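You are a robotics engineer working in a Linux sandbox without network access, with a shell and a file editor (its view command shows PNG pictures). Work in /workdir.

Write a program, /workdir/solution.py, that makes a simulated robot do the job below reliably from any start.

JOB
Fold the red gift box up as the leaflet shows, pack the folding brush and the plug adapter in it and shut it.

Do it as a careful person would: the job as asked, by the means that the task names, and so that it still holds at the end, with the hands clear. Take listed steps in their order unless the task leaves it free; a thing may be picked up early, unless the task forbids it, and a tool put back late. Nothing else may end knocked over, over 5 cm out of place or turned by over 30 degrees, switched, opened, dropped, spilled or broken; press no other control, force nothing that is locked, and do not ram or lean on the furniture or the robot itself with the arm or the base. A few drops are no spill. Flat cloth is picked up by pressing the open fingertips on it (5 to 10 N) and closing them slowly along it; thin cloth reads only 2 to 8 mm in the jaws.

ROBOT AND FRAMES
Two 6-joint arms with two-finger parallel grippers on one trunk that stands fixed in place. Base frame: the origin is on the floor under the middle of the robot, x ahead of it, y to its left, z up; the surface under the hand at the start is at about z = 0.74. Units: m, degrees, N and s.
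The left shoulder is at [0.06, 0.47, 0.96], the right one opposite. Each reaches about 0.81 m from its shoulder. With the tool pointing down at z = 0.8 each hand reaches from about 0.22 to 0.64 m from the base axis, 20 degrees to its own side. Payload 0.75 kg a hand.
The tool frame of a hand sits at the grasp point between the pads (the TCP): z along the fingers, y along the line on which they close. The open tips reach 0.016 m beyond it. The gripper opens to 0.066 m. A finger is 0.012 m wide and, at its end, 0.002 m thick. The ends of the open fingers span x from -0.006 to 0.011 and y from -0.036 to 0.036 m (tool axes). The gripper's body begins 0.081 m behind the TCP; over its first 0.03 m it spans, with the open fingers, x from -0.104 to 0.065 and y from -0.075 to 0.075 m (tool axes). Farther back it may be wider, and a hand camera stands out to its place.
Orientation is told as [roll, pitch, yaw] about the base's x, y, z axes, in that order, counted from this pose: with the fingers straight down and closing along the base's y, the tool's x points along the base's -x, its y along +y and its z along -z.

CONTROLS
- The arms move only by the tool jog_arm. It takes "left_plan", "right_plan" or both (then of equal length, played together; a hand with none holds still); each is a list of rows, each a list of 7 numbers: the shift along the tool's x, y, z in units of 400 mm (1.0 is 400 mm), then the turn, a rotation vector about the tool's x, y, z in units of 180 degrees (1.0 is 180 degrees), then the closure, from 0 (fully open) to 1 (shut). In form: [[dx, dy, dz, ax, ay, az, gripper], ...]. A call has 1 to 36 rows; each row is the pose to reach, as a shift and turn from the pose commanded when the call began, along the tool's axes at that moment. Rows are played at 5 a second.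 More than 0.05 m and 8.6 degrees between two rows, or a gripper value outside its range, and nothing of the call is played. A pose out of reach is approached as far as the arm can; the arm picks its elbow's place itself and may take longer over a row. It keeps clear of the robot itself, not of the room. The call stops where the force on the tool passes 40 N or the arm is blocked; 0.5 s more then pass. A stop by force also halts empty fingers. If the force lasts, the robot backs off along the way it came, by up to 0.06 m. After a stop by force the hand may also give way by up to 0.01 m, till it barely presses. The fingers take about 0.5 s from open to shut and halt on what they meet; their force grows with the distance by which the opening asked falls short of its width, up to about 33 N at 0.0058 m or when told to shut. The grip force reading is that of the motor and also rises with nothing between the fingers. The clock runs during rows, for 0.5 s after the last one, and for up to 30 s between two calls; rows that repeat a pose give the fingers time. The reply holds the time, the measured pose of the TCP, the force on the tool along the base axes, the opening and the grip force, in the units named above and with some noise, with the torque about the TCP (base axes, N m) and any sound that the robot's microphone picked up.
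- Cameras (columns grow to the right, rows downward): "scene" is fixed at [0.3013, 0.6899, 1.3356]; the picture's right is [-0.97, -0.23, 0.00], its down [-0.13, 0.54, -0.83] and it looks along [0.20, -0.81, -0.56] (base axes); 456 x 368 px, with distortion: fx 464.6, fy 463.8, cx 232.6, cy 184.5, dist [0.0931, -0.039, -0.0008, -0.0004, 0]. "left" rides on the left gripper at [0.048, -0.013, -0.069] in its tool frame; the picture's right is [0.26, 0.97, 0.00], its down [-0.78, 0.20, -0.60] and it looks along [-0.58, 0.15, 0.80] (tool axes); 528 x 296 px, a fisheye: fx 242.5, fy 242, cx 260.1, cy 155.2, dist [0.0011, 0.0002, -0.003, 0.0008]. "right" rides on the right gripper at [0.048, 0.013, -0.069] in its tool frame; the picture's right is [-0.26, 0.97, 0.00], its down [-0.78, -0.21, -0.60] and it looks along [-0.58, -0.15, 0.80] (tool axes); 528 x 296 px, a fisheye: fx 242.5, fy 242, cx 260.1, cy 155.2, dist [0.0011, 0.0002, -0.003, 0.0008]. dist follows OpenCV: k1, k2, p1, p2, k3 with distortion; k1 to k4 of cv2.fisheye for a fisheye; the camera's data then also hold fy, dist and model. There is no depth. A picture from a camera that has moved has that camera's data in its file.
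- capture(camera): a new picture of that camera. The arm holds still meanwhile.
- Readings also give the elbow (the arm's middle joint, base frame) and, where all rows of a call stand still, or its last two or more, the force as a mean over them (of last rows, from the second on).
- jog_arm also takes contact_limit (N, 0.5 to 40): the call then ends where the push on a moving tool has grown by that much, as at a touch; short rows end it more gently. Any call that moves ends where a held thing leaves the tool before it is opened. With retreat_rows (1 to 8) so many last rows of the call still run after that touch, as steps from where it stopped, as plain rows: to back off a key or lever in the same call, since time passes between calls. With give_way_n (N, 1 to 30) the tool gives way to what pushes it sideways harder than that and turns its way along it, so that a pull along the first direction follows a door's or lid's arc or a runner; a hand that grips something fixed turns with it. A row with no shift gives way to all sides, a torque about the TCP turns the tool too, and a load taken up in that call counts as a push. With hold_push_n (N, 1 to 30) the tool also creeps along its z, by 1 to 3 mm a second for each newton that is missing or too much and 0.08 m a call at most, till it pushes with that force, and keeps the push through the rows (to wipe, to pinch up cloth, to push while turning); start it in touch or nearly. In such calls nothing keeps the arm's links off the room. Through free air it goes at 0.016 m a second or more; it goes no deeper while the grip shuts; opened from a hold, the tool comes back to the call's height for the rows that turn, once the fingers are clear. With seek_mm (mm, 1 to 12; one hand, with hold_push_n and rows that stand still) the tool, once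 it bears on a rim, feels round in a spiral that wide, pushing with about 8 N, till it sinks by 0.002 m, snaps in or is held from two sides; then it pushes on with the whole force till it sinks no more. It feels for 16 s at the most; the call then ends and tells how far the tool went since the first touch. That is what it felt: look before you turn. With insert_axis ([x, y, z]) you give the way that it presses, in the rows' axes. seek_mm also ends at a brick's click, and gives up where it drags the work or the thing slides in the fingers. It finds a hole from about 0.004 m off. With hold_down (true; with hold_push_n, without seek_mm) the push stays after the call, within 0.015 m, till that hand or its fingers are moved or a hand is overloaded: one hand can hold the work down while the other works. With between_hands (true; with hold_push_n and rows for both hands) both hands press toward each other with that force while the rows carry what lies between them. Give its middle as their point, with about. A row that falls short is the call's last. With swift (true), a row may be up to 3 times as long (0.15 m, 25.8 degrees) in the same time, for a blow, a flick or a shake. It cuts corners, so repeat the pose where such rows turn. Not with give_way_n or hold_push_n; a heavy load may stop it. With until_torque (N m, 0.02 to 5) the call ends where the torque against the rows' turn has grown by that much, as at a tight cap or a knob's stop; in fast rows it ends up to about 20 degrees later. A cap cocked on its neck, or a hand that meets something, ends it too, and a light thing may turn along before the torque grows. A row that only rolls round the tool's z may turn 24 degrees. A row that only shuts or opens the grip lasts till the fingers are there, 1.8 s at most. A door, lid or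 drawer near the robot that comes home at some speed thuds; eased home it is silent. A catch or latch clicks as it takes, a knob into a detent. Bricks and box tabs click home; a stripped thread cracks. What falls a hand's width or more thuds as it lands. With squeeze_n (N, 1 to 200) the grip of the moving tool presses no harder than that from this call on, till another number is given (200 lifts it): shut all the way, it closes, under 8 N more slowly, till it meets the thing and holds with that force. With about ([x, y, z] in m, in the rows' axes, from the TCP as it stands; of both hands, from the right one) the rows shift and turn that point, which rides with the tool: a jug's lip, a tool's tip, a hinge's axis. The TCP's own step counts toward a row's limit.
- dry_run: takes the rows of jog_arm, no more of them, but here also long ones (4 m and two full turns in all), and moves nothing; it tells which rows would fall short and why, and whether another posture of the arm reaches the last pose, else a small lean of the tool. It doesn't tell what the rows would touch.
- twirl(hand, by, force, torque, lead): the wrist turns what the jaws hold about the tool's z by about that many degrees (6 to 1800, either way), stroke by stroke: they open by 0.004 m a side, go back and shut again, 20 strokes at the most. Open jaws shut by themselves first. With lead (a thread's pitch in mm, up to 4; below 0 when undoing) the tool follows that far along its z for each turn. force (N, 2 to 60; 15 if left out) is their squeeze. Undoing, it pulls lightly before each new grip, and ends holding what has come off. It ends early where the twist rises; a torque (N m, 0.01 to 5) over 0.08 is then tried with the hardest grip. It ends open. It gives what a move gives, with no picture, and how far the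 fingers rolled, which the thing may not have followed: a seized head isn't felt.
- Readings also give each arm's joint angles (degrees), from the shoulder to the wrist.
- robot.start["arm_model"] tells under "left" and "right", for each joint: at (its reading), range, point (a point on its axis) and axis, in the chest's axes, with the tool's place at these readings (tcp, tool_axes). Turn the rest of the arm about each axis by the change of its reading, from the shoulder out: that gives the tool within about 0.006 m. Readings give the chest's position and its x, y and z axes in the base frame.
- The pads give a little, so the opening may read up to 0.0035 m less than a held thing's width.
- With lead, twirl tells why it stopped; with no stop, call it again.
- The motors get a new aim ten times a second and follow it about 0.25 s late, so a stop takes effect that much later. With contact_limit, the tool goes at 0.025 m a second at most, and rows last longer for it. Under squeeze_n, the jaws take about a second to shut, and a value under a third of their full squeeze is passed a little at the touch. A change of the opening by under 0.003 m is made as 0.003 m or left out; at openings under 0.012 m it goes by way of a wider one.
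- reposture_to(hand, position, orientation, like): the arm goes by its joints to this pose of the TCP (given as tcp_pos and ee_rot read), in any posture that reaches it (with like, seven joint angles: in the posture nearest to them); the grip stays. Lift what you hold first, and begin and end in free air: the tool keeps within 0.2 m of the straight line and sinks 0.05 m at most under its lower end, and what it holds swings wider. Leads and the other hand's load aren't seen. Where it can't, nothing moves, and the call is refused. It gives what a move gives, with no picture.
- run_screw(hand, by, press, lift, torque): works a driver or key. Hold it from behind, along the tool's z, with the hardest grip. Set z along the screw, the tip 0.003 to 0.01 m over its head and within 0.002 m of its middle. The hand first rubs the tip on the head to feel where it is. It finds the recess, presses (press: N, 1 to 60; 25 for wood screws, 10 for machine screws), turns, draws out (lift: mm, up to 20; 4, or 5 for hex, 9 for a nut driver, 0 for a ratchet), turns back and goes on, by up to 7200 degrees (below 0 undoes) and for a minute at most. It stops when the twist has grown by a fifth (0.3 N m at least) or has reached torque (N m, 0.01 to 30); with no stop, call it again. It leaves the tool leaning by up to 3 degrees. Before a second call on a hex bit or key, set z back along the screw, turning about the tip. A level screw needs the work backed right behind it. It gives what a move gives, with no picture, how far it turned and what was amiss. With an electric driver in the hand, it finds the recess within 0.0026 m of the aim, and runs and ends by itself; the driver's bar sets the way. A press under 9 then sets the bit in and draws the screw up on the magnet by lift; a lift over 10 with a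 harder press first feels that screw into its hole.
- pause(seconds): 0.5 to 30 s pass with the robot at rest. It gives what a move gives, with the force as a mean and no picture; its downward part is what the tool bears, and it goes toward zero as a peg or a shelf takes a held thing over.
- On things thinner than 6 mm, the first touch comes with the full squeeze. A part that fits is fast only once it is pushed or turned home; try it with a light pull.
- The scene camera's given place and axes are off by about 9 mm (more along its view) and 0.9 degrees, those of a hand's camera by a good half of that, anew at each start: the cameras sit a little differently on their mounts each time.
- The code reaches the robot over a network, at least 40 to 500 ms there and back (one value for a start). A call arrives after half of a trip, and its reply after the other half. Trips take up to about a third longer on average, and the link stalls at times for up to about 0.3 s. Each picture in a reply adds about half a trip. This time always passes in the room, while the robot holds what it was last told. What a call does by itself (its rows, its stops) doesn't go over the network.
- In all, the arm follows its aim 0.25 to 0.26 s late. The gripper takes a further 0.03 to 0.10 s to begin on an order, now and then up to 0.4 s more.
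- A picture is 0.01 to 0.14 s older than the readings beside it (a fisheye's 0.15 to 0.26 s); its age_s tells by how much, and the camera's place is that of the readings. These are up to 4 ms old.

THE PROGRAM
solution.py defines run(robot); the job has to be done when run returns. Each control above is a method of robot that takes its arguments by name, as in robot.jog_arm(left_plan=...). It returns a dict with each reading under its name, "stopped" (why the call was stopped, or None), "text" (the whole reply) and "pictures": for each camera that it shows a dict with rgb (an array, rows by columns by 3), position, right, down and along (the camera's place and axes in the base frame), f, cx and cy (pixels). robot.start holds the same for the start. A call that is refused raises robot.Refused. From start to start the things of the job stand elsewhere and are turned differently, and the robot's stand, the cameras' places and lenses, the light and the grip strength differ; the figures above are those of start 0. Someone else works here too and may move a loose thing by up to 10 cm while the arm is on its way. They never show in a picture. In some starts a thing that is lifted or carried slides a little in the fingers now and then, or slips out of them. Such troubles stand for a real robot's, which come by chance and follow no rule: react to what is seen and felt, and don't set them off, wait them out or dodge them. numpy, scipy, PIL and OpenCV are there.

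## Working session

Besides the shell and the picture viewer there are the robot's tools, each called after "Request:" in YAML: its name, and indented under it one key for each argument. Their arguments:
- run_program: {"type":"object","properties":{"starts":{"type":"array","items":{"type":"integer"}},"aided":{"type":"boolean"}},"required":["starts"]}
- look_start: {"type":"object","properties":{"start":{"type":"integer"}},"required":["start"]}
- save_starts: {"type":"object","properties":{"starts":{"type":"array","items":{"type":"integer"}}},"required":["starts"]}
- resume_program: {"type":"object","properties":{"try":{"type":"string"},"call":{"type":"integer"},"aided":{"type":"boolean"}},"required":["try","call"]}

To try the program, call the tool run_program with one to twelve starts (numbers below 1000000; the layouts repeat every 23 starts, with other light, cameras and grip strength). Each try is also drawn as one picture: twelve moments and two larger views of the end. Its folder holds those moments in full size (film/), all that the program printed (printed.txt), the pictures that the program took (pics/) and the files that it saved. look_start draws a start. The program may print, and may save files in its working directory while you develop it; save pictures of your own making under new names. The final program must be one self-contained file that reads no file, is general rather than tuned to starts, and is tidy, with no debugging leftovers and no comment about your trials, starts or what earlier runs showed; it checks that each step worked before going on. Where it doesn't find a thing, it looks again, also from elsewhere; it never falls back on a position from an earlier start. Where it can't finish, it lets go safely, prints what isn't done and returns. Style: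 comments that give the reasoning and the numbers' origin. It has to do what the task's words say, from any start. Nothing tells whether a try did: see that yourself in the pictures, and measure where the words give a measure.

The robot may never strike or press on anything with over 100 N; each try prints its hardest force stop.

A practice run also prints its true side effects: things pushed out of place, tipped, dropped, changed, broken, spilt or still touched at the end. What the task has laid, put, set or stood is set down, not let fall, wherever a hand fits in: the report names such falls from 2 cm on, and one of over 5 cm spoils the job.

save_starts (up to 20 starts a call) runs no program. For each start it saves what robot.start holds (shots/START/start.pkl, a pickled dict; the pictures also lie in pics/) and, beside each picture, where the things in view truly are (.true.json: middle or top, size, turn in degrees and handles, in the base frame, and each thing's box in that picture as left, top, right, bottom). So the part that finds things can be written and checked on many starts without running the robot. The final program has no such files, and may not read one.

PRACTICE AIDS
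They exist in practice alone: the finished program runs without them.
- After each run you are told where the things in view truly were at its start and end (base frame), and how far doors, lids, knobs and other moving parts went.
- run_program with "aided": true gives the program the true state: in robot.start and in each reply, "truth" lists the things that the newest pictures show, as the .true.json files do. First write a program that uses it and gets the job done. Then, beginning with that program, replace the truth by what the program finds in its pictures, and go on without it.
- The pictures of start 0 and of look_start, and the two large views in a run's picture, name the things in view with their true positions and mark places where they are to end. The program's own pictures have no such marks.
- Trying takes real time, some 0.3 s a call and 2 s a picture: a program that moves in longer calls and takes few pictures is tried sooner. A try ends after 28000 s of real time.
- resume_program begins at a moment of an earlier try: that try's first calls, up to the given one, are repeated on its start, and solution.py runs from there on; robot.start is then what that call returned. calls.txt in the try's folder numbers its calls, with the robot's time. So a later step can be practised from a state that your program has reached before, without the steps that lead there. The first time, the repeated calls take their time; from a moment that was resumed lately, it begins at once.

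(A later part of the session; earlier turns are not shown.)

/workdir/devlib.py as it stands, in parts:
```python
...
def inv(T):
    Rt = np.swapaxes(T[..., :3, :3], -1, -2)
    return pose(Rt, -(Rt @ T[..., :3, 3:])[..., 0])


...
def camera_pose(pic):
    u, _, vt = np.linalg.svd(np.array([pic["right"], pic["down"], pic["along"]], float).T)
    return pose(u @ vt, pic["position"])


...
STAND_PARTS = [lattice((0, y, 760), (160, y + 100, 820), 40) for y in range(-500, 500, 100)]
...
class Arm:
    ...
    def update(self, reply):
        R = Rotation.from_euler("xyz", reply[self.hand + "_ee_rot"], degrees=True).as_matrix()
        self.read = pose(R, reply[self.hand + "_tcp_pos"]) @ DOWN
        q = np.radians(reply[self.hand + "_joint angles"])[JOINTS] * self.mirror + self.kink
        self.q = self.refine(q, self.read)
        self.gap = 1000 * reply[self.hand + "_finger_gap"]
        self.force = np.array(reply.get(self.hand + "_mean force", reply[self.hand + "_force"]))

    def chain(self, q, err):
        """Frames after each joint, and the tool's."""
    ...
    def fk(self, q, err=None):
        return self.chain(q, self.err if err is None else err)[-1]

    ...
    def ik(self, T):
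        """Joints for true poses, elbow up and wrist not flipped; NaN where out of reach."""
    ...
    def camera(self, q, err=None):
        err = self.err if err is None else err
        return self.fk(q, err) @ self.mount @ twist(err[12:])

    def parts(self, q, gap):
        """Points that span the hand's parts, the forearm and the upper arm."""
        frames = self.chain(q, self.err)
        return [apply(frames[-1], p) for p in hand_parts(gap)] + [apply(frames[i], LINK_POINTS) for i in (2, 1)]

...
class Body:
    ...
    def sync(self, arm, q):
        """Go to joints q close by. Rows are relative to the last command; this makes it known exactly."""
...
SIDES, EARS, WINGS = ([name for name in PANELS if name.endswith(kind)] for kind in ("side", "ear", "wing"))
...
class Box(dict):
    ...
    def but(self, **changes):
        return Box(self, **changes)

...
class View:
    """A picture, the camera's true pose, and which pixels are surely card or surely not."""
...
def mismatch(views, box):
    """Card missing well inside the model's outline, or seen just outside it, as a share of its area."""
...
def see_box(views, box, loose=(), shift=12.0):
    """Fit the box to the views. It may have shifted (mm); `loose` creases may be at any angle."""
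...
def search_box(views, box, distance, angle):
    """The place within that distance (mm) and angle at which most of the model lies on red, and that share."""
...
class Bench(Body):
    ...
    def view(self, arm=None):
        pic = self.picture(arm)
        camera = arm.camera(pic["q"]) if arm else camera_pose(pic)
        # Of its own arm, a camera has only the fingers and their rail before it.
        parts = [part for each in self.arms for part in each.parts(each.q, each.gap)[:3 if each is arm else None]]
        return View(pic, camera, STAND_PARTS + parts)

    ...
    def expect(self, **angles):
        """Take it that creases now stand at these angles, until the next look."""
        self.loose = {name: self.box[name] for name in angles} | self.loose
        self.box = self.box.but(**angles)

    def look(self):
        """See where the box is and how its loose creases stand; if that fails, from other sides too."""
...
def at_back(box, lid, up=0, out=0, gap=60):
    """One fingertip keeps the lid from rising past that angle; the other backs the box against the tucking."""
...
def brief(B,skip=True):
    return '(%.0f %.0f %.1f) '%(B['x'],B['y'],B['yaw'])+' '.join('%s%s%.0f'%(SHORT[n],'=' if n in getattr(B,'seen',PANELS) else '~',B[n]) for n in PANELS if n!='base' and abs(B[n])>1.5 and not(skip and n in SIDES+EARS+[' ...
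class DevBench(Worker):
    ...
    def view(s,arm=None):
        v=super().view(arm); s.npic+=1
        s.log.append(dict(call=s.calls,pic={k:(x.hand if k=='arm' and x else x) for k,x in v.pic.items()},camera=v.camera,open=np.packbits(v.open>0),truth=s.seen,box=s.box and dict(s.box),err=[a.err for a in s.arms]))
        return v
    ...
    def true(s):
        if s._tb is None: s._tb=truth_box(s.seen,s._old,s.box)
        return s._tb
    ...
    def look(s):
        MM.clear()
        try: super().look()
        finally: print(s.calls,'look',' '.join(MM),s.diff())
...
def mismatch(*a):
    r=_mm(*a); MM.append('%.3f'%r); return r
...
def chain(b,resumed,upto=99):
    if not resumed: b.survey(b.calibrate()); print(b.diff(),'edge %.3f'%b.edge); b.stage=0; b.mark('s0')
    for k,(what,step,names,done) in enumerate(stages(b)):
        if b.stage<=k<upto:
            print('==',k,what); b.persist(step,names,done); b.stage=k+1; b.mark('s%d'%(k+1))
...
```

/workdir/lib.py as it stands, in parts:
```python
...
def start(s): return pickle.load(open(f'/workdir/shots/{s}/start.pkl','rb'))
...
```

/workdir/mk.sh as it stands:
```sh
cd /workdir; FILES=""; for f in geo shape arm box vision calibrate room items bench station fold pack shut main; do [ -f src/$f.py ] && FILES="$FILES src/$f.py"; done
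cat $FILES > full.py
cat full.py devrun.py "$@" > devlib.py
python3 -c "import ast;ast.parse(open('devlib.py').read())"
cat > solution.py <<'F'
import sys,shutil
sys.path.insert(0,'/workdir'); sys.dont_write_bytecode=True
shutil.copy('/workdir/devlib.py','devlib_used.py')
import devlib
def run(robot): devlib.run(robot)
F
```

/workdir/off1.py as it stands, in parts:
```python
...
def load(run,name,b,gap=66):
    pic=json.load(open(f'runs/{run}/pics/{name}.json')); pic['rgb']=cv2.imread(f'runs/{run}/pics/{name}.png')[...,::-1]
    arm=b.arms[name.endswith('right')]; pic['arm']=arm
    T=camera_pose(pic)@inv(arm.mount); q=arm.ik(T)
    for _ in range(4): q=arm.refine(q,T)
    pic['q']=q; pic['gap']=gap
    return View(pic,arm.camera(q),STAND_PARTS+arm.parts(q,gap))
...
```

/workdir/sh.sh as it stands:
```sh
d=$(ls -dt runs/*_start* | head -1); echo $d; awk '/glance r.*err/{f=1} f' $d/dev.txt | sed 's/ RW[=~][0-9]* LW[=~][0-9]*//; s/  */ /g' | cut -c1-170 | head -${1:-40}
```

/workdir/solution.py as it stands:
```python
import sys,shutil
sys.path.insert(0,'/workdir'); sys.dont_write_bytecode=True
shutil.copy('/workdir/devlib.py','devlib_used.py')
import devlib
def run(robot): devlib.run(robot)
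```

```bash
cd /workdir && for d in runs/143_start*; do echo "## $d"; awk '/== 10/{f=1} /== 11/{f=0} f' $d/dev.txt | awk '/glance r.*err/{g=1} g' | sed 's/ RW[=~][0-9]* LW[=~][0-9]*//; s/  */ /g; s/ F [-0-9,]* gap [0-9.]*//; s/ tips / /' | cut -c1-120 | awk 'NR==1||NR==2||(NR>=7&&NR<=14)|| /look/' ; done | head -140; ls runs/143_start854652/*.pkl
```

```text
## runs/143_start41
793 glance r 0.036 -2.6 -3.1 0.2 err 0 -4 0.3 RFE-4
794 r off 1,2,-1 -12.9,68.6,47.0 -12.4,22.8,85.4 (385 10 89.9) back=90 lid=60 flap=55
800 l off 0,-2,3 4.6,-8.8,126.0 5.2,-68.0,105.5 (386 10 89.9) back=90 lid=60 flap=64
801 l off 0,-1,2 4.7,5.8,106.1 5.0,-56.2,95.6 (386 10 90.0) back=90 lid=60 flap=91
802 l off 1,-2,2 4.5,10.8,99.1 4.8,-44.2,92.6 (386 11 90.1) back=90 lid=60 flap=112
803 l off 1,-1,2 4.2,4.9,101.2 3.9,-36.3,91.8 (385 11 90.4) back=90 lid=60 flap=128
804 l off -0,3,-0 3.3,5.5,95.8 3.0,-35.0,84.0 (385 11 90.3) back=89 lid=63 flap=130
805 l off -0,6,-2 3.3,3.6,92.1 2.6,-35.6,76.5 (385 11 90.3) back=90 lid=66 flap=131
806 l off -2,9,-2 2.9,0.4,86.9 2.3,-39.0,70.8 (386 10 90.0) back=90 lid=69 flap=130
807 r off 1,2,-2 -13.9,70.0,42.5 -13.7,19.9,75.2 (386 11 90.3) back=90 lid=71 flap=130
817 look 0.003 0.003 0.003 (387 8 90.2) back=86 lid=77 flap=94 | err 1 -3 -0.1 RFE-4
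842 look 0.002 0.002 0.002 (392 8 89.8) back=88 lid=86 flap=99 | err 0 -3 -0.1 flap+6 RFE-4
## runs/143_start500
771 glance r 0.027 5.3 -2.5 -0.6 err 5 -2 -0.3 flap-5
772 r off 2,2,0 -9.0,64.4,48.1 -8.9,18.5,86.4 (407 11 90.0) back=90 lid=62 flap=40
778 l off 0,-2,3 5.7,-12.2,126.1 4.5,-71.8,105.6 (408 13 90.7) back=90 lid=61 flap=61
779 l off 1,-1,3 6.9,3.2,107.5 5.2,-59.2,96.7 (408 13 90.9) back=89 lid=61 flap=91
780 l off 2,-2,3 6.1,7.2,100.0 5.0,-48.6,93.2 (408 14 91.1) back=89 lid=61 flap=111
781 l off 1,-1,2 5.4,0.4,101.5 4.3,-40.4,92.0 (408 14 91.3) back=89 lid=62 flap=127
782 l off 1,1,-1 5.1,-0.5,94.9 3.8,-41.0,83.1 (408 14 91.2) back=88 lid=65 flap=128
783 l off 0,3,-4 4.7,-3.1,90.3 3.5,-42.0,74.8 (408 14 91.2) back=88 lid=69 flap=128
784 l off -1,6,-3 4.8,-6.2,86.3 3.5,-45.3,70.4 (408 13 91.1) back=90 lid=71 flap=126
785 r off 0,2,-1 -12.5,65.9,43.0 -13.4,15.8,75.7 (408 14 91.1) back=90 lid=72 flap=127
795 look 0.000 0.000 0.000 (412 13 90.9) back=87 lid=84 flap=103 | err 4 -1 -0.3 flap+10
## runs/143_start501
785 glance r 0.028 8.1 0.2 -0.3 err 1 -0 0.0 RBE-4 RFE-4
786 r off 2,3,-0 -8.2,69.4,47.9 -8.0,23.8,85.5 (398 12 89.3) back=90 lid=64 flap=55
792 l off 1,-2,3 8.6,-8.7,126.5 8.7,-67.4,106.3 (400 13 89.3) back=90 lid=61 flap=63
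793 l off 1,-1,3 9.4,6.0,107.0 9.2,-55.5,96.6 (400 13 89.4) back=90 lid=61 flap=92
794 l off 2,-3,3 9.1,10.2,99.6 8.9,-45.7,93.1 (400 13 89.6) back=90 lid=61 flap=112
795 l off 1,-2,2 8.7,3.4,102.0 8.2,-37.9,92.6 (399 14 89.6) back=89 lid=62 flap=128
796 l off 0,2,-1 7.8,4.6,95.7 7.3,-36.1,84.0 (399 14 89.6) back=89 lid=63 flap=130
797 l off 0,4,-3 8.1,1.6,90.8 7.5,-37.7,75.1 (399 14 89.6) back=90 lid=67 flap=130
798 l off -2,7,-2 7.3,-0.6,87.4 6.7,-39.7,71.1 (400 12 89.3) back=90 lid=69 flap=130
799 r off 0,2,-1 -9.8,70.7,43.7 -9.9,21.2,76.0 (400 13 89.6) back=90 lid=72 flap=130
809 look 0.006 0.006 0.006 (401 13 89.7) back=94 lid=83 flap=96 | err 0 -1 -0.0 RFE-4 RBE-5
## runs/143_start502
820 glance r 0.031 3.5 -0.9 0.5 err -3 0 0.5 RFE-4 RBE-4
821 r off 0,3,-0 -10.8,72.8,47.6 -9.9,26.9,86.0 (393 49 79.4) back=90 lid=63 flap=41
827 l off 0,-1,3 6.5,-3.5,126.6 6.6,-63.3,106.4 (395 51 79.9) back=90 lid=61 flap=63
828 l off 1,0,3 7.1,11.2,107.3 6.9,-51.5,97.2 (395 51 79.9) back=89 lid=62 flap=95
829 l off 2,-2,4 6.8,13.7,101.1 6.7,-42.3,94.6 (394 52 80.2) back=86 lid=65 flap=110
830 l off 2,-4,3 6.9,5.0,102.8 6.7,-36.2,93.6 (394 53 80.2) back=85 lid=66 flap=122
831 l off 1,1,-1 6.2,5.8,95.3 5.8,-34.7,83.5 (394 53 80.4) back=85 lid=68 flap=125
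832 l off 1,2,-3 6.1,2.3,91.1 5.6,-37.0,75.7 (394 53 80.3) back=86 lid=71 flap=125
833 l off -0,3,-2 6.1,-1.8,87.2 5.8,-41.1,70.9 (394 52 80.1) back=88 lid=72 flap=124
834 r off 1,4,2 -11.6,75.3,45.8 -11.7,25.2,78.4 (394 52 80.2) back=88 lid=72 flap=124
844 look 0.004 0.004 0.004 (394 52 80.7) back=88 lid=88 flap=92 | err -2 1 0.1 RFE-4
## runs/143_start503
761 glance r 0.038 5.2 -0.8 -0.1 err -3 -2 0.2 
762 r off 2,3,-0 -10.9,72.7,47.6 -10.5,26.3,85.8 (393 49 78.1) back=90 lid=62 flap=41
768 l off -0,-2,2 4.5,-5.8,125.0 4.6,-64.7,104.6 (395 50 78.5) back=90 lid=62 flap=61
769 l off 1,-0,3 5.3,9.3,106.7 4.5,-52.1,96.3 (394 50 78.8) back=89 lid=62 flap=92
770 l off 1,-2,3 5.0,13.5,99.5 4.2,-42.9,92.9 (394 51 79.3) back=88 lid=63 flap=110
771 l off 2,-3,2 5.1,5.2,102.1 4.3,-35.9,92.6 (394 52 79.4) back=88 lid=63 flap=123
772 l off 1,1,-1 4.4,4.9,95.3 3.6,-35.6,83.5 (394 52 79.2) back=87 lid=66 flap=124
773 l off 1,2,-3 4.2,1.7,91.3 3.4,-37.5,75.7 (394 52 79.2) back=87 lid=70 flap=124
774 l off 0,3,-2 4.1,-3.1,87.2 3.4,-42.4,71.0 (394 51 79.2) back=90 lid=70 flap=122
775 r off 1,4,1 -12.7,74.1,44.7 -13.3,23.8,77.6 (394 51 79.4) back=90 lid=70 flap=122
785 look 0.001 0.001 0.001 (392 51 79.4) back=91 lid=83 flap=93 | err -2 -1 0.0 
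## runs/143_start504
790 glance r 0.044 0.3 1.2 0.7 err 2 -2 -0.6 flap-4 RBE-4
791 r off 1,3,1 -9.6,67.8,48.4 -10.0,22.0,86.7 (383 71 79.2) back=90 lid=61 flap=55
797 l off 1,-2,2 7.1,-10.8,125.1 6.7,-69.5,104.9 (384 72 79.1) back=90 lid=60 flap=64
798 l off 1,-1,3 7.3,3.7,106.7 6.6,-57.7,96.4 (384 72 79.3) back=90 lid=60 flap=92
799 l off 2,-1,3 7.3,9.6,100.2 6.4,-47.4,93.5 (383 73 79.6) back=89 lid=61 flap=111
800 l off 2,-2,2 7.3,0.5,101.8 6.5,-40.7,92.4 (383 73 79.8) back=88 lid=62 flap=124
801 l off 2,0,-1 7.0,-0.4,95.4 5.9,-40.7,83.5 (383 73 79.8) back=88 lid=65 flap=125
802 l off 1,2,-2 6.8,-3.3,91.8 5.8,-42.3,76.2 (383 73 79.7) back=88 lid=68 flap=125
803 l off 1,4,-2 6.4,-7.6,87.6 5.4,-47.0,71.2 (383 73 79.7) back=90 lid=69 flap=123
804 r off 1,4,2 -10.8,68.9,46.0 -11.9,18.9,78.7 (383 73 79.7) back=90 lid=70 flap=123
814 look 0.004 0.004 0.004 (386 72 79.5) back=90 lid=85 flap=94 | err 3 -2 -0.2 RBE-4
## runs/143_start505
785 glance r 0.039 6.5 -1.9 -0.3 err 2 5 1.1 RFE-4
786 r off 2,2,2 -3.9,68.4,49.7 -2.9,22.2,88.1 (393 42 78.0) back=90 lid=63 flap=41
792 l off 0,-1,3 13.2,-8.4,126.7 14.0,-68.0,106.1 (394 43 78.5) back=90 lid=60 flap=62
793 l off -0,-0,2 12.8,6.6,106.4 13.6,-55.7,95.5 (394 44 78.5) back=90 lid=60 flap=91
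794 l off 1,-2,2 13.0,10.2,99.2 13.5,-45.3,92.5 (393 44 78.8) back=89 lid=61 flap=109
795 l off 1,-1,1 13.3,4.0,101.0 13.5,-37.2,91.5 (393 45 78.9) back=88 lid=61 flap=123
796 l off 1,1,-1 12.9,2.6,95.0 12.9,-38.0,83.1 (393 45 78.9) back=88 lid=66 flap=124
797 l off 1,3,-3 12.7,-0.4,91.4 12.7,-39.6,75.7 (393 45 78.9) back=88 lid=69 flap=124
798 l off 0,5,-2 12.8,-4.8,87.1 12.7,-44.2,71.0 (393 44 79.0) back=90 lid=70 flap=122
799 r off 1,3,1 -5.5,69.3,45.5 -5.5,18.9,78.2 (393 44 79.0) back=90 lid=70 flap=122
809 look 0.001 0.001 0.001 (395 51 79.9) back=90 lid=85 flap=94 | err 2 6 1.1 RFE-4
## runs/143_start64
805 glance r 0.038 -1.8 1.4 0.4 err 1 -2 0.1 RFE-4
806 r off 1,2,-0 -10.6,68.1,47.5 -10.3,21.9,86.0 (389 14 89.7) back=90 lid=60 flap=55
812 l off 0,-2,3 6.5,-8.6,126.1 6.4,-68.1,105.5 (390 15 89.8) back=90 lid=60 flap=64
813 l off 1,-0,2 6.7,6.8,106.5 6.5,-55.9,95.9 (390 16 89.7) back=90 lid=60 flap=92
814 l off 2,-2,2 6.9,11.4,99.2 6.6,-46.0,92.5 (390 16 90.1) back=90 lid=60 flap=110
815 l off 1,0,1 5.6,4.9,100.6 4.9,-36.5,91.1 (390 17 90.3) back=90 lid=60 flap=128
816 l off -0,3,-1 5.0,3.9,95.0 4.2,-37.1,82.8 (389 17 90.3) back=90 lid=64 flap=128
817 l off -1,5,-2 4.5,1.6,92.2 3.6,-37.9,76.6 (389 17 90.3) back=90 lid=66 flap=128
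818 l off -2,8,-2 4.6,-0.9,87.8 3.4,-40.7,71.1 (390 15 90.3) back=90 lid=69 flap=127
819 r off 0,2,-1 -12.9,69.2,42.8 -13.3,19.0,75.9 (390 17 90.3) back=90 lid=71 flap=128
829 look 0.005 0.005 0.005 (392 16 90.3) back=91 lid=84 flap=97 | err 1 -1 -0.1 RBE-4 RFE-4
## runs/143_start854652
808 glance r 0.035 -2.9 -1.4 -0.0 err 0 -2 0.3 RFE-4
809 r off 2,2,2 -9.8,69.6,49.3 -9.2,23.2,87.5 (370 10 89.6) back=90 lid=61 flap=55
815 l off 1,-3,2 6.9,-8.0,125.4 7.5,-67.6,104.8 (372 11 89.7) back=90 lid=60 flap=66
816 l off 1,-1,3 6.7,7.3,106.9 7.1,-55.2,96.3 (372 11 89.6) back=90 lid=60 flap=93
817 l off 1,-3,3 7.0,12.1,99.8 7.0,-45.0,93.2 (372 12 89.8) back=90 lid=60 flap=112
818 l off 0,-2,2 6.0,5.5,101.7 5.8,-36.3,92.0 (371 12 89.9) back=89 lid=60 flap=129
819 l off -0,3,-1 5.7,6.7,95.0 5.4,-34.1,82.9 (371 12 89.9) back=89 lid=62 flap=132
820 l off -2,7,-2 4.9,6.2,92.0 4.4,-32.9,76.3 (372 11 89.9) back=90 lid=63 flap=134
821 l off -3,10,-2 5.2,3.5,87.8 4.7,-35.4,71.5 (372 10 89.5) back=90 lid=66 flap=134
822 r off 2,1,0 -10.8,72.1,44.5 -10.8,21.9,77.6 (374 12 90.0) back=90 lid=70 flap=134
832 look 0.004 0.004 0.004 (374 12 90.0) back=91 lid=83 flap=98 | err -0 -1 -0.0 RFE-4
## runs/143_start87
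751 glance r 0.022 10.7 -0.5 -0.1 err 1 -1 -0.4 RFE-4
752 r off 0,2,0 -10.0,68.6,48.4 -10.0,23.2,86.2 (396 10 89.1) back=90 lid=64 flap=54
758 l off 0,-3,2 6.5,-10.1,125.5 6.5,-68.7,105.3 (397 11 89.0) back=90 lid=60 flap=63
759 l off 2,-0,4 8.2,5.8,107.6 7.2,-55.7,97.3 (396 11 89.5) back=90 lid=60 flap=91
760 l off 2,-4,3 7.9,8.7,99.7 7.2,-47.0,93.2 (396 12 89.6) back=89 lid=61 flap=107
761 l off 1,-0,2 6.6,5.5,101.5 5.8,-36.3,91.9 (396 12 89.6) back=89 lid=61 flap=127
762 l off -0,4,-2 5.9,5.1,94.3 5.0,-34.8,82.6 (396 12 89.6) back=89 lid=64 flap=131
763 l off -1,5,-3 5.6,2.5,90.7 4.5,-36.0,75.1 (396 12 89.6) back=89 lid=67 flap=131
764 l off -4,8,-2 5.4,-0.2,87.0 4.4,-38.9,71.1 (397 9 89.1) back=90 lid=69 flap=130
765 r off 0,1,-1 -10.8,69.8,43.8 -11.2,20.3,76.1 (398 11 89.3) back=90 lid=71 flap=131
775 look 0.005 0.005 0.005 (398 9 89.2) back=91 lid=86 flap=92 | err 0 -2 -0.1 RFE-4
runs/143_start854652/ck_s0_107.pkl
runs/143_start854652/ck_s10_759.pkl
runs/143_start854652/ck_s11_832.pkl
runs/143_start854652/ck_s12_843.pkl
runs/143_start854652/ck_s1_251.pkl
runs/143_start854652/ck_s2_287.pkl
runs/143_start854652/ck_s3_385.pkl
runs/143_start854652/ck_s4_403.pkl
runs/143_start854652/ck_s5_447.pkl
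runs/143_start854652/ck_s6_447.pkl
runs/143_start854652/ck_s7_577.pkl
runs/143_start854652/ck_s8_661.pkl
runs/143_start854652/ck_s9_735.pkl
runs/143_start854652/log.pkl
```

```bash
cd /workdir && cp runs/143_start854652/ck_s10_759.pkl resume.pkl && cat > exp.py <<'E'
import json
OPT=json.load(open('/workdir/opt.json'))
def body(b,resumed):
    if not resumed: chain(b,resumed,10); b.verbose=True; return chain(b,True,12)
    for a in b.arms: a.update(b.robot.start); a.closure=0.0; a.aim=a.q; a.busy=False
    for a in b.arms: b.sync(a,a.q)
    b.seen=b.robot.start.get('truth',b.seen); b._tb=None
    v=[b.view(a) for a in b.arms]
    b.box=b.box.but(**{k:b.true[k] for k in ('x','y','yaw')}); b.expect(**{k:b.true[k] for k in ('back','lid','flap',*WINGS)}); b.look()
    b.failures=0; b.verbose=True; chain(b,True,12)
E
sh mk.sh exp.py
```

```text
(no output)
```

Request:
resume_program:
  try: "142_start854652"
  call: 777
  aided: true

```text
start 854652: the program ran to its end; ended at 1615 s after 63 calls; force stops 0; side effects: none; picture: runs/144_start854652/film.png
truly, at the start (base frame, m): red gift box middle [0.351, -0.144, 0.741], turned 21.0 degrees; folding brush middle [0.553, 0.026, 0.75], turned 32.0 degrees; red gift box inside top [0.35, -0.142, 0.743], turned 21.0 degrees; plug adapter middle [0.57, -0.083, 0.751], turned -131.0 degrees; red gift box right lid wing middle [0.383, 0.071, 0.741], turned to 0.0 degrees (shut 90.0, open 0.0); red gift box lid flap middle [0.253, 0.109, 0.741], turned to -0.0 degrees (shut 90.0, open 0.0); red gift box lid middle [0.284, 0.029, 0.741], turned to -0.0 degrees (shut 90.0, open 0.0); short finger middle [0.465, 0.145, 0.76], turned -90.0 degrees; long finger middle [0.465, 0.195, 0.766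], turned -90.0 degrees; red gift box inner wall middle [0.408, -0.291, 0.741], turned to -0.0 degrees (shut 90.0, open 0.0); red gift box right back ear middle [0.429, -0.014, 0.741], turned to 0.0 degrees (shut 90.0, open 0.0); long finger middle [0.515, 0.145, 0.766], turned -90.0 degrees; red gift box back wall middle [0.316, -0.055, 0.741], turned to -0.0 degrees (shut 90.0, open 0.0); red gift box wall top middle [0.397, -0.262, 0.741], turned to -0.0 degrees (shut 90.0, open 0.0); short finger middle [0.515, 0.195, 0.76], turned -90.0 degrees; red gift box front wall middle [0.385, -0.232, 0.741], turned to -0.0 degrees (shut 90.0, open 0.0)
truly, at the end (base frame, m): red gift box right back ear middle [0.326, 0.076, 0.77], turned to 89.5 degrees (shut 90.0, open 0.0); red gift box right lid wing middle [0.385, 0.102, 0.776], turned to 88.2 degrees (shut 90.0, open 0.0); red gift box left back ear middle [0.326, -0.048, 0.77], turned to 89.5 degrees (shut 90.0, open 0.0); red gift box right side middle [0.39, 0.106, 0.77], turned to 89.4 degrees (shut 90.0, open 0.0); red gift box left lid wing middle [0.385, -0.074, 0.776], turned to 88.2 degrees (shut 90.0, open 0.0); red gift box lid middle [0.383, 0.014, 0.797], turned to 93.2 degrees (shut 90.0, open 0.0); red gift box left side middle [0.39, -0.078, 0.77], turned to 89.4 degrees (shut 90.0, open 0.0); red gift box back wall middle [0.322, 0.014, 0.77], turned to 87.8 degrees (shut 90.0, open 0.0); red gift box wall top middle [0.453, 0.014, 0.799], turned to 81.0 degrees (shut 90.0, open 0.0); short finger middle [0.465, 0.145, 0.76], turned -90.0 degrees; long finger middle [0.465, 0.195, 0.766], turned -90.0 degrees; red gift box inner wall middle [0.449, 0.014, 0.771], turned to 98.2 degrees (shut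 90.0, open 0.0); red gift box front wall middle [0.457, 0.014, 0.77], turned to 89.6 degrees (shut 90.0, open 0.0); long finger middle [0.515, 0.145, 0.766], turned -90.0 degrees; short finger middle [0.515, 0.195, 0.76], turned -90.0 degrees; long finger middle [0.565, 0.145, 0.766], turned -90.0 degrees
truly, parts that move: red gift box right lid wing turns from 90 (shut) to 0 (open) degrees: 0 at the start, 0 to 123.1 on the way, 88.2 at the end; red gift box lid flap turns from 90 (shut) to 0 (open) degrees: -0 at the start, -4.4 to 132.2 on the way, 86.6 at the end; red gift box lid turns from 90 (shut) to 0 (open) degrees: -0 at the start, -1.3 to 93.2 on the way, 93.2 at the end; red gift box inner wall turns from 90 (shut) to 0 (open) degrees: -0 at the start, -0 to 108.7 on the way, 98.2 at the end; red gift box right back ear turns from 90 (shut) to 0 (open) degrees: 0 at the start, -20.5 to 149.1 on the way, 89.5 at the end; red gift box back wall turns from 90 (shut) to 0 (open) degrees: -0 at the start, -1.2 to 90.4 on the way, 87.8 at the end; red gift box wall top turns from 90 (shut) to 0 (open) degrees: -0 at the start, -0 to 98.3 on the way, 81 at the end; red gift box front wall turns from 90 (shut) to 0 (open) degrees: -0 at the start, -0 to 90.5 on the way, 89.6 at the end
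```

```bash
cd /workdir; d=$(ls -dt runs/*_start* | head -1); echo $d; sed 's/  */ /g; s/ F [-0-9,]* gap [0-9.]*//; s/ tips / /' $d/dev.txt | cut -c1-150 | head -90
```

```text
runs/144_start854652
765 look 0.009 0.009 0.009 (384 9 89.2) back=44 lid=16 flap=42 RW=56 LW=73 | err -0 -1 0.0 RW-15 RFE-4
== 10 tuck the wings and the flap in
765 station L None
769 glance l 0.043 1.6 -0.3 -0.2 
773 l off -1,0,1 106.9,149.2,148.5 45.2,169.1,156.5 (385 10 89.2) back=48 lid=14 flap=41 RW=71 LW=73
773 r off 1,1,0 -46.8,169.6,155.7 -108.8,149.5,147.4 (385 10 89.2) back=48 lid=14 flap=41 RW=71 LW=73
774 l off -2,-0,1 105.7,82.4,165.4 44.1,96.5,181.7 (385 10 89.2) back=69 lid=18 flap=41 RW=71 LW=73
774 r off 1,0,0 -47.2,97.1,181.6 -109.3,83.2,165.3 (385 10 89.2) back=69 lid=18 flap=41 RW=71 LW=73
775 l off -0,0,1 107.3,38.7,160.9 45.6,47.2,180.6 (385 10 89.2) back=83 lid=21 flap=41 RW=71 LW=73
775 r off 1,1,0 -46.4,48.2,180.0 -108.6,40.2,160.2 (385 10 89.2) back=83 lid=21 flap=41 RW=71 LW=73
776 l off 1,-2,0 86.3,27.2,132.9 48.4,46.4,179.4 (386 10 89.2) back=82 lid=23 flap=41 RW=96 LW=95
776 r off -3,-1,-0 -51.3,46.8,179.0 -89.5,28.1,132.5 (386 10 89.2) back=82 lid=23 flap=41 RW=96 LW=95
777 l off 1,-2,1 85.9,-1.4,114.2 47.9,2.8,164.3 (386 10 89.2) back~82 lid=32 flap=41 RW=96 LW=95
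777 r off -1,-2,0 -50.2,2.9,163.8 -88.2,-0.9,113.7 (386 10 89.2) back~82 lid=32 flap=41 RW=96 LW=95
778 l off 2,0,-0 85.8,-19.5,89.0 48.0,-30.1,138.0 (387 11 89.2) back~82 lid=51 flap=41 RW=94 LW=94
778 r off -0,0,-1 -49.9,-29.5,137.9 -87.9,-18.6,88.8 (387 11 89.2) back~82 lid=51 flap=41 RW=94 LW=94
779 l off 2,-2,1 86.1,-27.3,75.5 48.3,-45.7,122.3 (388 10 88.9) back~82 lid=59 flap=41 RW=94 LW=94
779 r off -1,-1,0 -50.4,-45.0,122.1 -88.4,-26.4,75.4 (388 10 88.9) back~82 lid=59 flap=41 RW=94 LW=94
780 l off 1,-2,2 89.7,-31.4,73.8 47.3,-51.5,115.4 (388 10 88.9) back~82 lid=62 flap=44 RW=88 LW=88
780 r off -0,-2,2 -49.5,-50.9,115.3 -92.3,-31.2,73.5 (388 10 88.9) back~82 lid=62 flap=44 RW=88 LW=88
781 l off 0,-2,1 105.9,-42.5,96.3 46.8,-51.8,115.1 (387 10 89.0) back~82 lid=62 flap=45 RW=88 LW=88
781 r off -0,-1,1 -49.3,-50.7,115.2 -108.8,-41.6,96.5 (387 10 89.0) back~82 lid=62 flap=45 RW=88 LW=88
782 r off 2,-0,0 -47.5,-56.0,138.0 -107.2,-48.2,119.2 (387 10 89.0) back~82 lid=62 flap=45 RW=88 LW=88
783 r off 1,0,-1 -48.7,-55.5,187.2 -108.2,-47.9,168.1 (387 10 89.0) back~82 lid=62 flap=45 RW=88 LW=88
784 r off 1,1,-0 -40.0,138.6,142.7 -40.1,92.3,181.0 (387 10 89.1) back~82 lid=62 flap=45 RW=88 LW~88
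786 r off 1,-0,-1 -9.9,83.6,77.0 -9.7,37.4,115.4 (387 10 89.0) back=90 lid=62 flap=45 RW=88 LW=88
787 glance r 0.032 1.4 -0.5 0.0 err 0 -2 -0.0 RFE-4
788 r off 1,2,0 -10.0,69.5,47.7 -10.2,23.3,86.1 (387 10 89.1) back=90 lid=62 flap=45 RW=88 LW=88
789 l off -1,-1,0 104.4,-50.3,119.2 45.2,-57.9,138.2 (388 10 89.1) back=90 lid=60 flap=42 RW=88 LW=88
790 l off -1,-0,1 104.4,-49.1,170.4 45.1,-56.9,189.2 (388 11 89.1) back=90 lid=60 flap=42 RW=88 LW=88
791 l off 0,-1,0 7.1,-12.6,188.6 6.8,-73.2,172.7 (389 11 89.1) back=90 lid=60 flap=42 RW=88 LW=88
793 l off 1,0,-1 7.8,-11.1,137.6 7.8,-71.8,121.9 (389 11 89.1) back=90 lid=60 flap=42 RW=88 LW=88
794 l off 0,-2,3 5.9,-7.5,126.6 5.5,-66.8,106.2 (389 12 89.4) back=90 lid=61 flap=61 RW=88 LW=88
795 l off 0,-1,3 6.3,7.4,107.4 5.8,-54.7,96.7 (389 12 89.4) back=90 lid=61 flap=93 RW=88 LW=88
796 l off 1,-2,4 6.3,11.8,100.1 5.7,-43.3,94.0 (389 13 89.7) back=89 lid=62 flap=114 RW=88 LW=88
797 l off 0,-2,2 5.0,4.4,102.2 4.2,-37.2,92.7 (388 13 89.9) back=89 lid=62 flap=127 RW=88 LW=88
798 l off -0,3,-2 4.7,5.8,94.8 3.8,-34.4,82.9 (389 13 90.0) back=89 lid=63 flap=131 RW=88 LW=88
799 l off -1,5,-3 4.3,3.1,91.0 3.2,-36.1,75.3 (388 13 90.0) back=89 lid=67 flap=131 RW=88 LW=88
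800 l off -3,7,-3 4.8,-0.1,87.0 3.6,-39.4,70.7 (389 11 89.6) back=90 lid=69 flap=130 RW=88 LW=88
801 r off 1,2,-1 -12.6,71.6,42.7 -12.7,21.2,75.5 (389 13 89.7) back=90 lid=72 flap=131 RW=88 LW=88
802 l off -1,-0,-1 3.5,-7.2,127.2 2.4,-65.1,104.0 (390 13 89.7) back=90 lid=72 flap=100 RW=88 LW=88
803 l off 0,1,-0 23.0,-19.9,160.7 21.8,-77.8,137.3 (390 13 89.8) back=90 lid=72 flap=100 RW=88 LW=88
804 r off 1,2,-0 -12.5,71.7,36.4 -12.8,18.9,65.1 (390 14 89.8) back=90 lid=85 flap=95 RW=88 LW=88
805 r off 0,-0,-1 -13.2,92.1,80.6 -14.0,39.4,109.3 (390 13 89.7) back=87 lid=82 flap=94 RW=88 LW=88
811 look 0.005 0.005 0.005 (390 12 89.8) back=87 lid=83 flap=106 RW=90 LW=90 | err -0 -1 0.1 flap+12 RFE-4
MARK s11 811 pics 145 wall 713 cpu 3 sim 1593
== 11 press the lid flush
811 station L 150
815 glance l 0.000 -0.6 -0.0 -0.0 
817 l off 0,0,-1 -1.4,-37.7,60.0 -1.4,-37.7,60.0 (390 14 90.0) back=88 lid=93 flap=87 RW=88 LW=88
818 l off -0,-0,-2 10.1,-45.3,97.4 10.1,-45.3,97.4 (390 14 90.0) back=88 lid=93 flap=87 RW=88 LW=88
822 look 0.005 0.005 0.005 (390 13 89.9) back=87 lid=94 flap=90 RW=90 LW=90 | err -0 -1 -0.1 RFE-4
MARK s12 822 pics 148 wall 720 cpu 3 sim 1614
```

```bash
cd /workdir && cat runs/142_start854652/pics/861_right.json | head -c 900; echo; sed -n 1,89p src/arm.py; sed -n '/^def see_box/,/^def /p;/^def mismatch/,/^def /p' src/vision.py; cat src/calibrate.py
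```

```text
{"position": [0.2746, -0.0688, 0.8792], "right": [-0.8014, 0.3024, -0.5159], "down": [-0.3162, 0.5179, 0.7949], "along": [0.5076, 0.8001, -0.3194], "f": 242.5, "cx": 260.1, "cy": 155.2, "fy": 242.0, "dist": [0.0011, 0.0002, -0.003, 0.0008], "model": "fisheye", "age_s": 0.173}


# -------------------------------------------------------------------- arms

class Trouble(Exception):
    """A step did not go as planned."""


DOWN = turn(1, 180)
LINKS = 0.3059, 0.3, 0.2          # upper arm, forearm, wrist to TCP (arm_model)
KINK = np.radians(11.31)          # the upper arm's bend: its angle less the shoulder's reading
LIMITS = np.radians([[-175, -92.7, -9.3, -175, -105, -175], [175, 81.3, 166.7, 175, 126, 175]])
STIFFNESS = np.degrees([0.9, 4.6, 4.0, 0.6, 0.65, 0.18])  # N m / rad, from pressing on the table
JOINTS = [0, 1, 3, 4, 5, 6]       # of the seven readings; the third never moves


class Arm:
    """Kinematics and servo model of one arm.

    `err` holds what the readings don't know: the base's turn and shift (6), the joints'
    zero errors (6) and the camera's mount (6). Poses that include it are called true.
    """

    def __init__(self, hand, start):
        self.hand = hand
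        self.mirror = np.array([-1, 1, 1, -1, 1, -1]) if hand == "left" else np.ones(6)
        self.kink = np.array([0, KINK, -KINK, 0, 0, 0])
        self.shoulder = np.add(start["arm_model"][hand]["point"][1], start["chest position"])
        self.err = np.zeros(18)
        self.update(start)
        self.mount = inv(self.read) @ camera_pose(start["pictures"][hand])
        self.command = self.read      # the pose last commanded
        self.aim = self.q             # the joints that command is to give
        self.sense = np.zeros(6)      # the way each joint last moved
        self.closure = 0.0
        self.load = None              # the held item's middle in the tool frame, and its half sizes (mm)
        self.busy = False             # at work, and not to be sent out of the way

    def update(self, reply):
        R = Rotation.from_euler("xyz", reply[self.hand + "_ee_rot"], degrees=True).as_matrix()
        self.read = pose(R, reply[self.hand + "_tcp_pos"]) @ DOWN
        q = np.radians(reply[self.hand + "_joint angles"])[JOINTS] * self.mirror + self.kink
        self.q = self.refine(q, self.read)
        self.gap = 1000 * reply[self.hand + "_finger_gap"]
        self.force = np.array(reply.get(self.hand + "_mean force", reply[self.hand + "_force"]))

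    def chain(self, q, err):
        """Frames after each joint, and the tool's."""
        q = np.asarray(q) + err[6:12]
        T, frames = pose(p=self.shoulder) @ twist(err), []
        for i, (axis, length) in enumerate(zip((2, 1, 1, 2, 1, 2), (0, 0, LINKS[0], LINKS[1], 0, 0))):
            T = T @ pose(p=length * Z) @ about(axis, q[..., i])
            frames.append(T)
        return frames + [T @ pose(p=LINKS[2] * Z)]

    def fk(self, q, err=None):
        return self.chain(q, self.err if err is None else err)[-1]

    def nominal(self, q):
        return self.fk(q, np.zeros(18))

    def axes(self, q):
        """Origins and axes of the joints, and the tool's pose."""
        frames = self.chain(q, np.zeros(18))
        axes = [T[:3, k] for T, k in zip(frames, (2, 1, 1, 2, 1, 2))]
        return np.array(frames)[:6, :3, 3], np.array(axes), frames[-1]

    def refine(self, q, read):
        """The joint readings are rounded to 0.1 degrees; the pose reading is finer."""
        at, axes, T = self.axes(q)
        J = np.vstack([np.cross(axes, T[:3, 3] - at).T, 0.1 * axes.T])
        e = np.r_[read[:3, 3] - T[:3, 3], 0.1 * rotvec(read[:3, :3] @ T[:3, :3].T)]
        return q + np.linalg.solve(J.T @ J + 1e-4 * np.eye(6), J.T @ e)

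    def ik(self, T):
        """Joints for true poses, elbow up and wrist not flipped; NaN where out of reach."""
        T = inv(pose(p=self.shoulder) @ twist(self.err)) @ T
        x, y, z = np.moveaxis(T[..., :3, 3] - LINKS[2] * T[..., :3, 2], -1, 0)
        a, b = LINKS[:2]
        cos = (x * x + y * y + z * z - a * a - b * b) / (2 * a * b)
        bend = np.arccos(np.where(np.abs(cos) < 1, cos, np.nan))
        waist = np.arctan2(y, x)
        lift = np.arctan2(np.hypot(x, y), z) - np.arctan2(b * np.sin(bend), a + b * np.cos(bend))
        M = about(1, -lift - bend) @ about(2, -waist) @ T
        wrist = [np.arctan2(M[..., 1, 2], M[..., 0, 2]), np.arccos(np.clip(M[..., 2, 2], -1, 1)),
                 np.arctan2(M[..., 2, 1], -M[..., 2, 0])]
        return np.stack([waist, lift, bend] + wrist, -1) - self.err[6:12]

    def slack(self, q):
def mismatch(views, box):
    """Card missing well inside the model's outline, or seen just outside it, as a share of its area."""
    wrong = area = 0
    for view in views:
        mask = silhouette(view, panel_frames(box, view.camera), (0, 1))
        inner = cv2.erode(mask, np.ones((5, 5)))
        outer, around = (cv2.dilate(mask, np.ones((n, n))) for n in (5, 41))
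        if box["back"]:           # from then on the items may hide the floor
            inner &= 1 - view.hull([apply(box.pose, lattice((-86, -56, 3), (86, 64, 28), 20))])
        wrong += np.sum(inner * (view.vote < 0)) + np.sum((around - outer) * (view.vote > 0))
        area += np.sum(mask * view.open)
    return wrong / area if area > 1500 else 1.0


def see_box(views, box, loose=(), shift=12.0):
def see_box(views, box, loose=(), shift=12.0):
    """Fit the box to the views. It may have shifted (mm); `loose` creases may be at any angle."""
    spread = {"x": shift, "y": shift, "yaw": shift / 3, **dict.fromkeys(loose, 12.0)}
    count = len(spread)
    # A crease that was never bent is flat; the others may have crept by a few degrees.
    spread.update({name: 2.0 for name in PANELS if box[name] and name not in spread})

    def model(x):
        values = {name: box[name] + spread[name] * value for name, value in zip(spread, x)}
        return box.but(**values | {name: min(max(values[name], -45), 115) for name in values if name in PANELS})

    def state(x):
        return [panel_frames(model(x), view.camera) for view in views]

    scans = [(3 + i, (np.arange(-15, 111, 15) - box[name]) / spread[name]) for i, name in enumerate(loose)]
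    return model(fit_edges(views, state, fit_area(views, state, np.zeros(len(spread)), count, scans))[0])


def locate_camera(view, box):


# ------------------------------------------------------------- calibration
# The flat blank is a known target: each picture of it tells where a hand's camera truly
# is, and a dozen of them give the 18 errors of that arm.

# How large the errors come (rad, m): base, joint zeros of shoulder to wrist, camera mount.
ERROR_SIZES = np.repeat([0.01, 0.005, 0.015, 0.05, 0.008, 0.005], 3)
# What those errors can't explain, such as play and flexing (rad, m).
PLAY = np.repeat([0.004, 0.0008], 3)

Sight = namedtuple("Sight", "q camera weight")


def small_twists(D):
    return np.concatenate([rotvec(D[..., :3, :3]), D[..., :3, 3]], -1)


def sight_of(view, box):
    camera, information, met = locate_camera(view, box)
    if met >= 45:
        doubt = np.linalg.inv(information) + np.diag(PLAY ** 2)
        return Sight(view.pic["q"], camera, np.linalg.cholesky(np.linalg.inv(doubt)).T)


def fit_errors(sights, box):
    """Set the arms' errors from their sights. Gives the blank's place and each arm's number of good sights."""
    stacks = {arm: [np.array(column) for column in zip(*rows)] for arm, rows in sights.items() if rows}

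    def split(x):
        return box.but(x=x[0], y=x[1], yaw=x[2]), x[3:].reshape(-1, 18) * ERROR_SIZES

    def misses(x):
        placed, errors = split(x)
        return [(weight @ small_twists(inv(placed.pose @ camera) @ arm.camera(q, err))[..., None])[..., 0]
                for (arm, (q, camera, weight)), err in zip(stacks.items(), errors)]

    x = np.concatenate([[box["x"], box["y"], box["yaw"]]] + [arm.err / ERROR_SIZES for arm in stacks])
    x = least_squares(lambda x: np.r_[np.vstack(misses(x)).ravel(), x[3:]], x, loss="cauchy", f_scale=2.5,
                      ftol=1e-4).x
    placed, errors = split(x)
    for arm, err in zip(stacks, errors):
        arm.err = err
    return placed, [int(np.sum(np.linalg.norm(miss, axis=1) < 6)) for miss in misses(x)]


def telling_postures(arm, pic, box, things, count, seed):
    """Postures over the blank that together tell the most about the arm's errors, in a short order."""
    random, n = np.random.default_rng(seed).uniform, 5000
    aims = apply(box.pose, np.c_[random(-0.12, 0.12, n), random(-0.15, 0.25, n), np.zeros(n)])
    T = (pose(p=aims) @ turn(2, arm.heading(aims) + random(-70, 70, n)) @ turn(1, -random(0, 60, n)) @ DOWN
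         @ turn(2, random(-180, 180, n)) @ turn(1, 12) @ move(0, 0, -random(110, 230, n)))
    q = arm.ik(T)
    near = np.linalg.norm(T[:, :2, 3] - apply(box.pose, mm(0, 50, 0))[:2], axis=1) < 0.23
    high = apply(T, hand_points(66)[::3])[..., 2].min(1) > TABLE + 0.085
    q = q[(arm.slack(q[:, None]) > 10) & near & high & (T[:, 0, 3] > 0.2)]
    cameras = arm.camera(q)
    # The fingers fill the lower two fifths of the picture.
    uv = project(pic, apply(inv(cameras) @ box.pose, box.points()[::20]))
    seen = ((uv > 0) & (uv < np.multiply(pic["rgb"].shape[1::-1], (1, 0.6)))).all(-1).mean(1)
    q = q[np.argsort(-seen)[:250]]
    q = q[arm.clearance(q, 66, things) > 50]
    steps = [small_twists(inv(arm.camera(q)) @ arm.camera(q, arm.err + step)) for step in np.diag(ERROR_SIZES) / 100]
    J = np.stack(steps, -1) * 100 / PLAY[:, None]
    gains, known, chosen = np.swapaxes(J, 1, 2) @ J, np.eye(18), []
    for _ in range(count):
        worth = np.linalg.slogdet(known + gains)[1]
        worth[chosen] = 0
        chosen.append(worth.argmax())
        known = known + gains[chosen[-1]]
    return sorted(q[chosen], key=lambda q: q[3] + q[5])
```

```bash
cd /workdir && cat > t_fail.py <<'E'
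import sys,json,pickle,glob
import devlib; from devlib import *
from PIL import Image
b=pickle.load(open('runs/143_start854652/ck_s10_759.pkl','rb'))
d='runs/142_start854652/pics/'
def V(n):
    f=d+n; p=json.load(open(f+'.json')); p['rgb']=np.array(Image.open(f+'.png').convert('RGB'))
    arm=b.arms[n.endswith('right')]; p['arm']=arm
    e=arm.err; arm.err=np.zeros(18); q=arm.ik(camera_pose(p)@inv(arm.mount)); arm.err=e
    p['q']=q; p['gap']=60; arm.q=q; arm.gap=60
    return View(p,arm.camera(q),STAND_PARTS+arm.parts(q,62)[:3]),arm,q
box=b.box.but(x=385,y=10,yaw=89,back=90,lid=56,flap=70,left_wing=88,right_wing=88)
L=['back','lid','flap']
for pair,g in ((None,'861_right'),(('884_left','885_right'),'889_right'),(('897_left','898_right'),'902_right'),(('911_left','912_right'),'916_right'),(('923_left','924_right'),'928_right'),(('951_left','952_right'),'956_right'),(('963_left','964_right'),None)):
    if pair:
        vs=[V(n)[0] for n in pair]; box=see_box(vs,search_box(vs,box,140,48)[0],L); print(pair,brief(box),'%.3f'%mismatch(vs,box))
    if g:
        v,arm,q=V(g); B=see_box([v],box,['back','lid'],7); print('   ',g,brief(B),'%.3f'%mismatch([v],B))
        T=arm.fk(q); G=T@inv(at_back(box,62,30,15)); print('    planned for box at',G[:3,3]*1000,np.degrees(np.arctan2(G[1,0],G[0,0])))
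E
python t_fail.py
```

```text
    861_right (388 8 88.4) back=90 lid=62 flap=70 RW=88 LW=88 0.034
    planned for box at [388.5  11.1 739.7] 88.84028099873238
('884_left', '885_right') (392 11 89.1) back=78 lid=55 flap=76 RW=88 LW=88 0.005
    889_right (392 10 89.1) back=78 lid=54 flap=76 RW=88 LW=88 0.048
    planned for box at [391.7  10.9 740.5] 89.10023750169123
('897_left', '898_right') (414 13 89.9) back=80 lid=55 flap=76 RW=88 LW=88 0.003
    902_right (414 13 89.8) back=80 lid=55 flap=77 RW=88 LW=88 0.046
    planned for box at [414.2  14.5 741.1] 90.03433815509409
('911_left', '912_right') (426 18 90.5) back=83 lid=60 flap=76 RW=88 LW=88 0.004
    916_right (427 18 90.8) back=83 lid=59 flap=76 RW=88 LW=88 0.045
    planned for box at [426.2  18.5 740.4] 90.78075754060998
('923_left', '924_right') (438 23 88.4) back=86 lid=62 flap=77 RW=89 LW=88 0.006
    928_right (439 22 88.7) back=85 lid=62 flap=77 RW=89 LW=88 0.037
    planned for box at [440.5  24.9 741.6] 88.30257046422233
('951_left', '952_right') (447 27 89.8) back=77 lid=55 flap=76 RW=89 LW=88 0.008
    956_right (447 26 89.5) back=78 lid=54 flap=76 RW=89 LW=88 0.048
    planned for box at [447.1  29.1 740.4] 89.38258644019409
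('963_left', '964_right') (469 30 90.6) back=80 lid=55 flap=77 RW=89 LW=88 0.010
```

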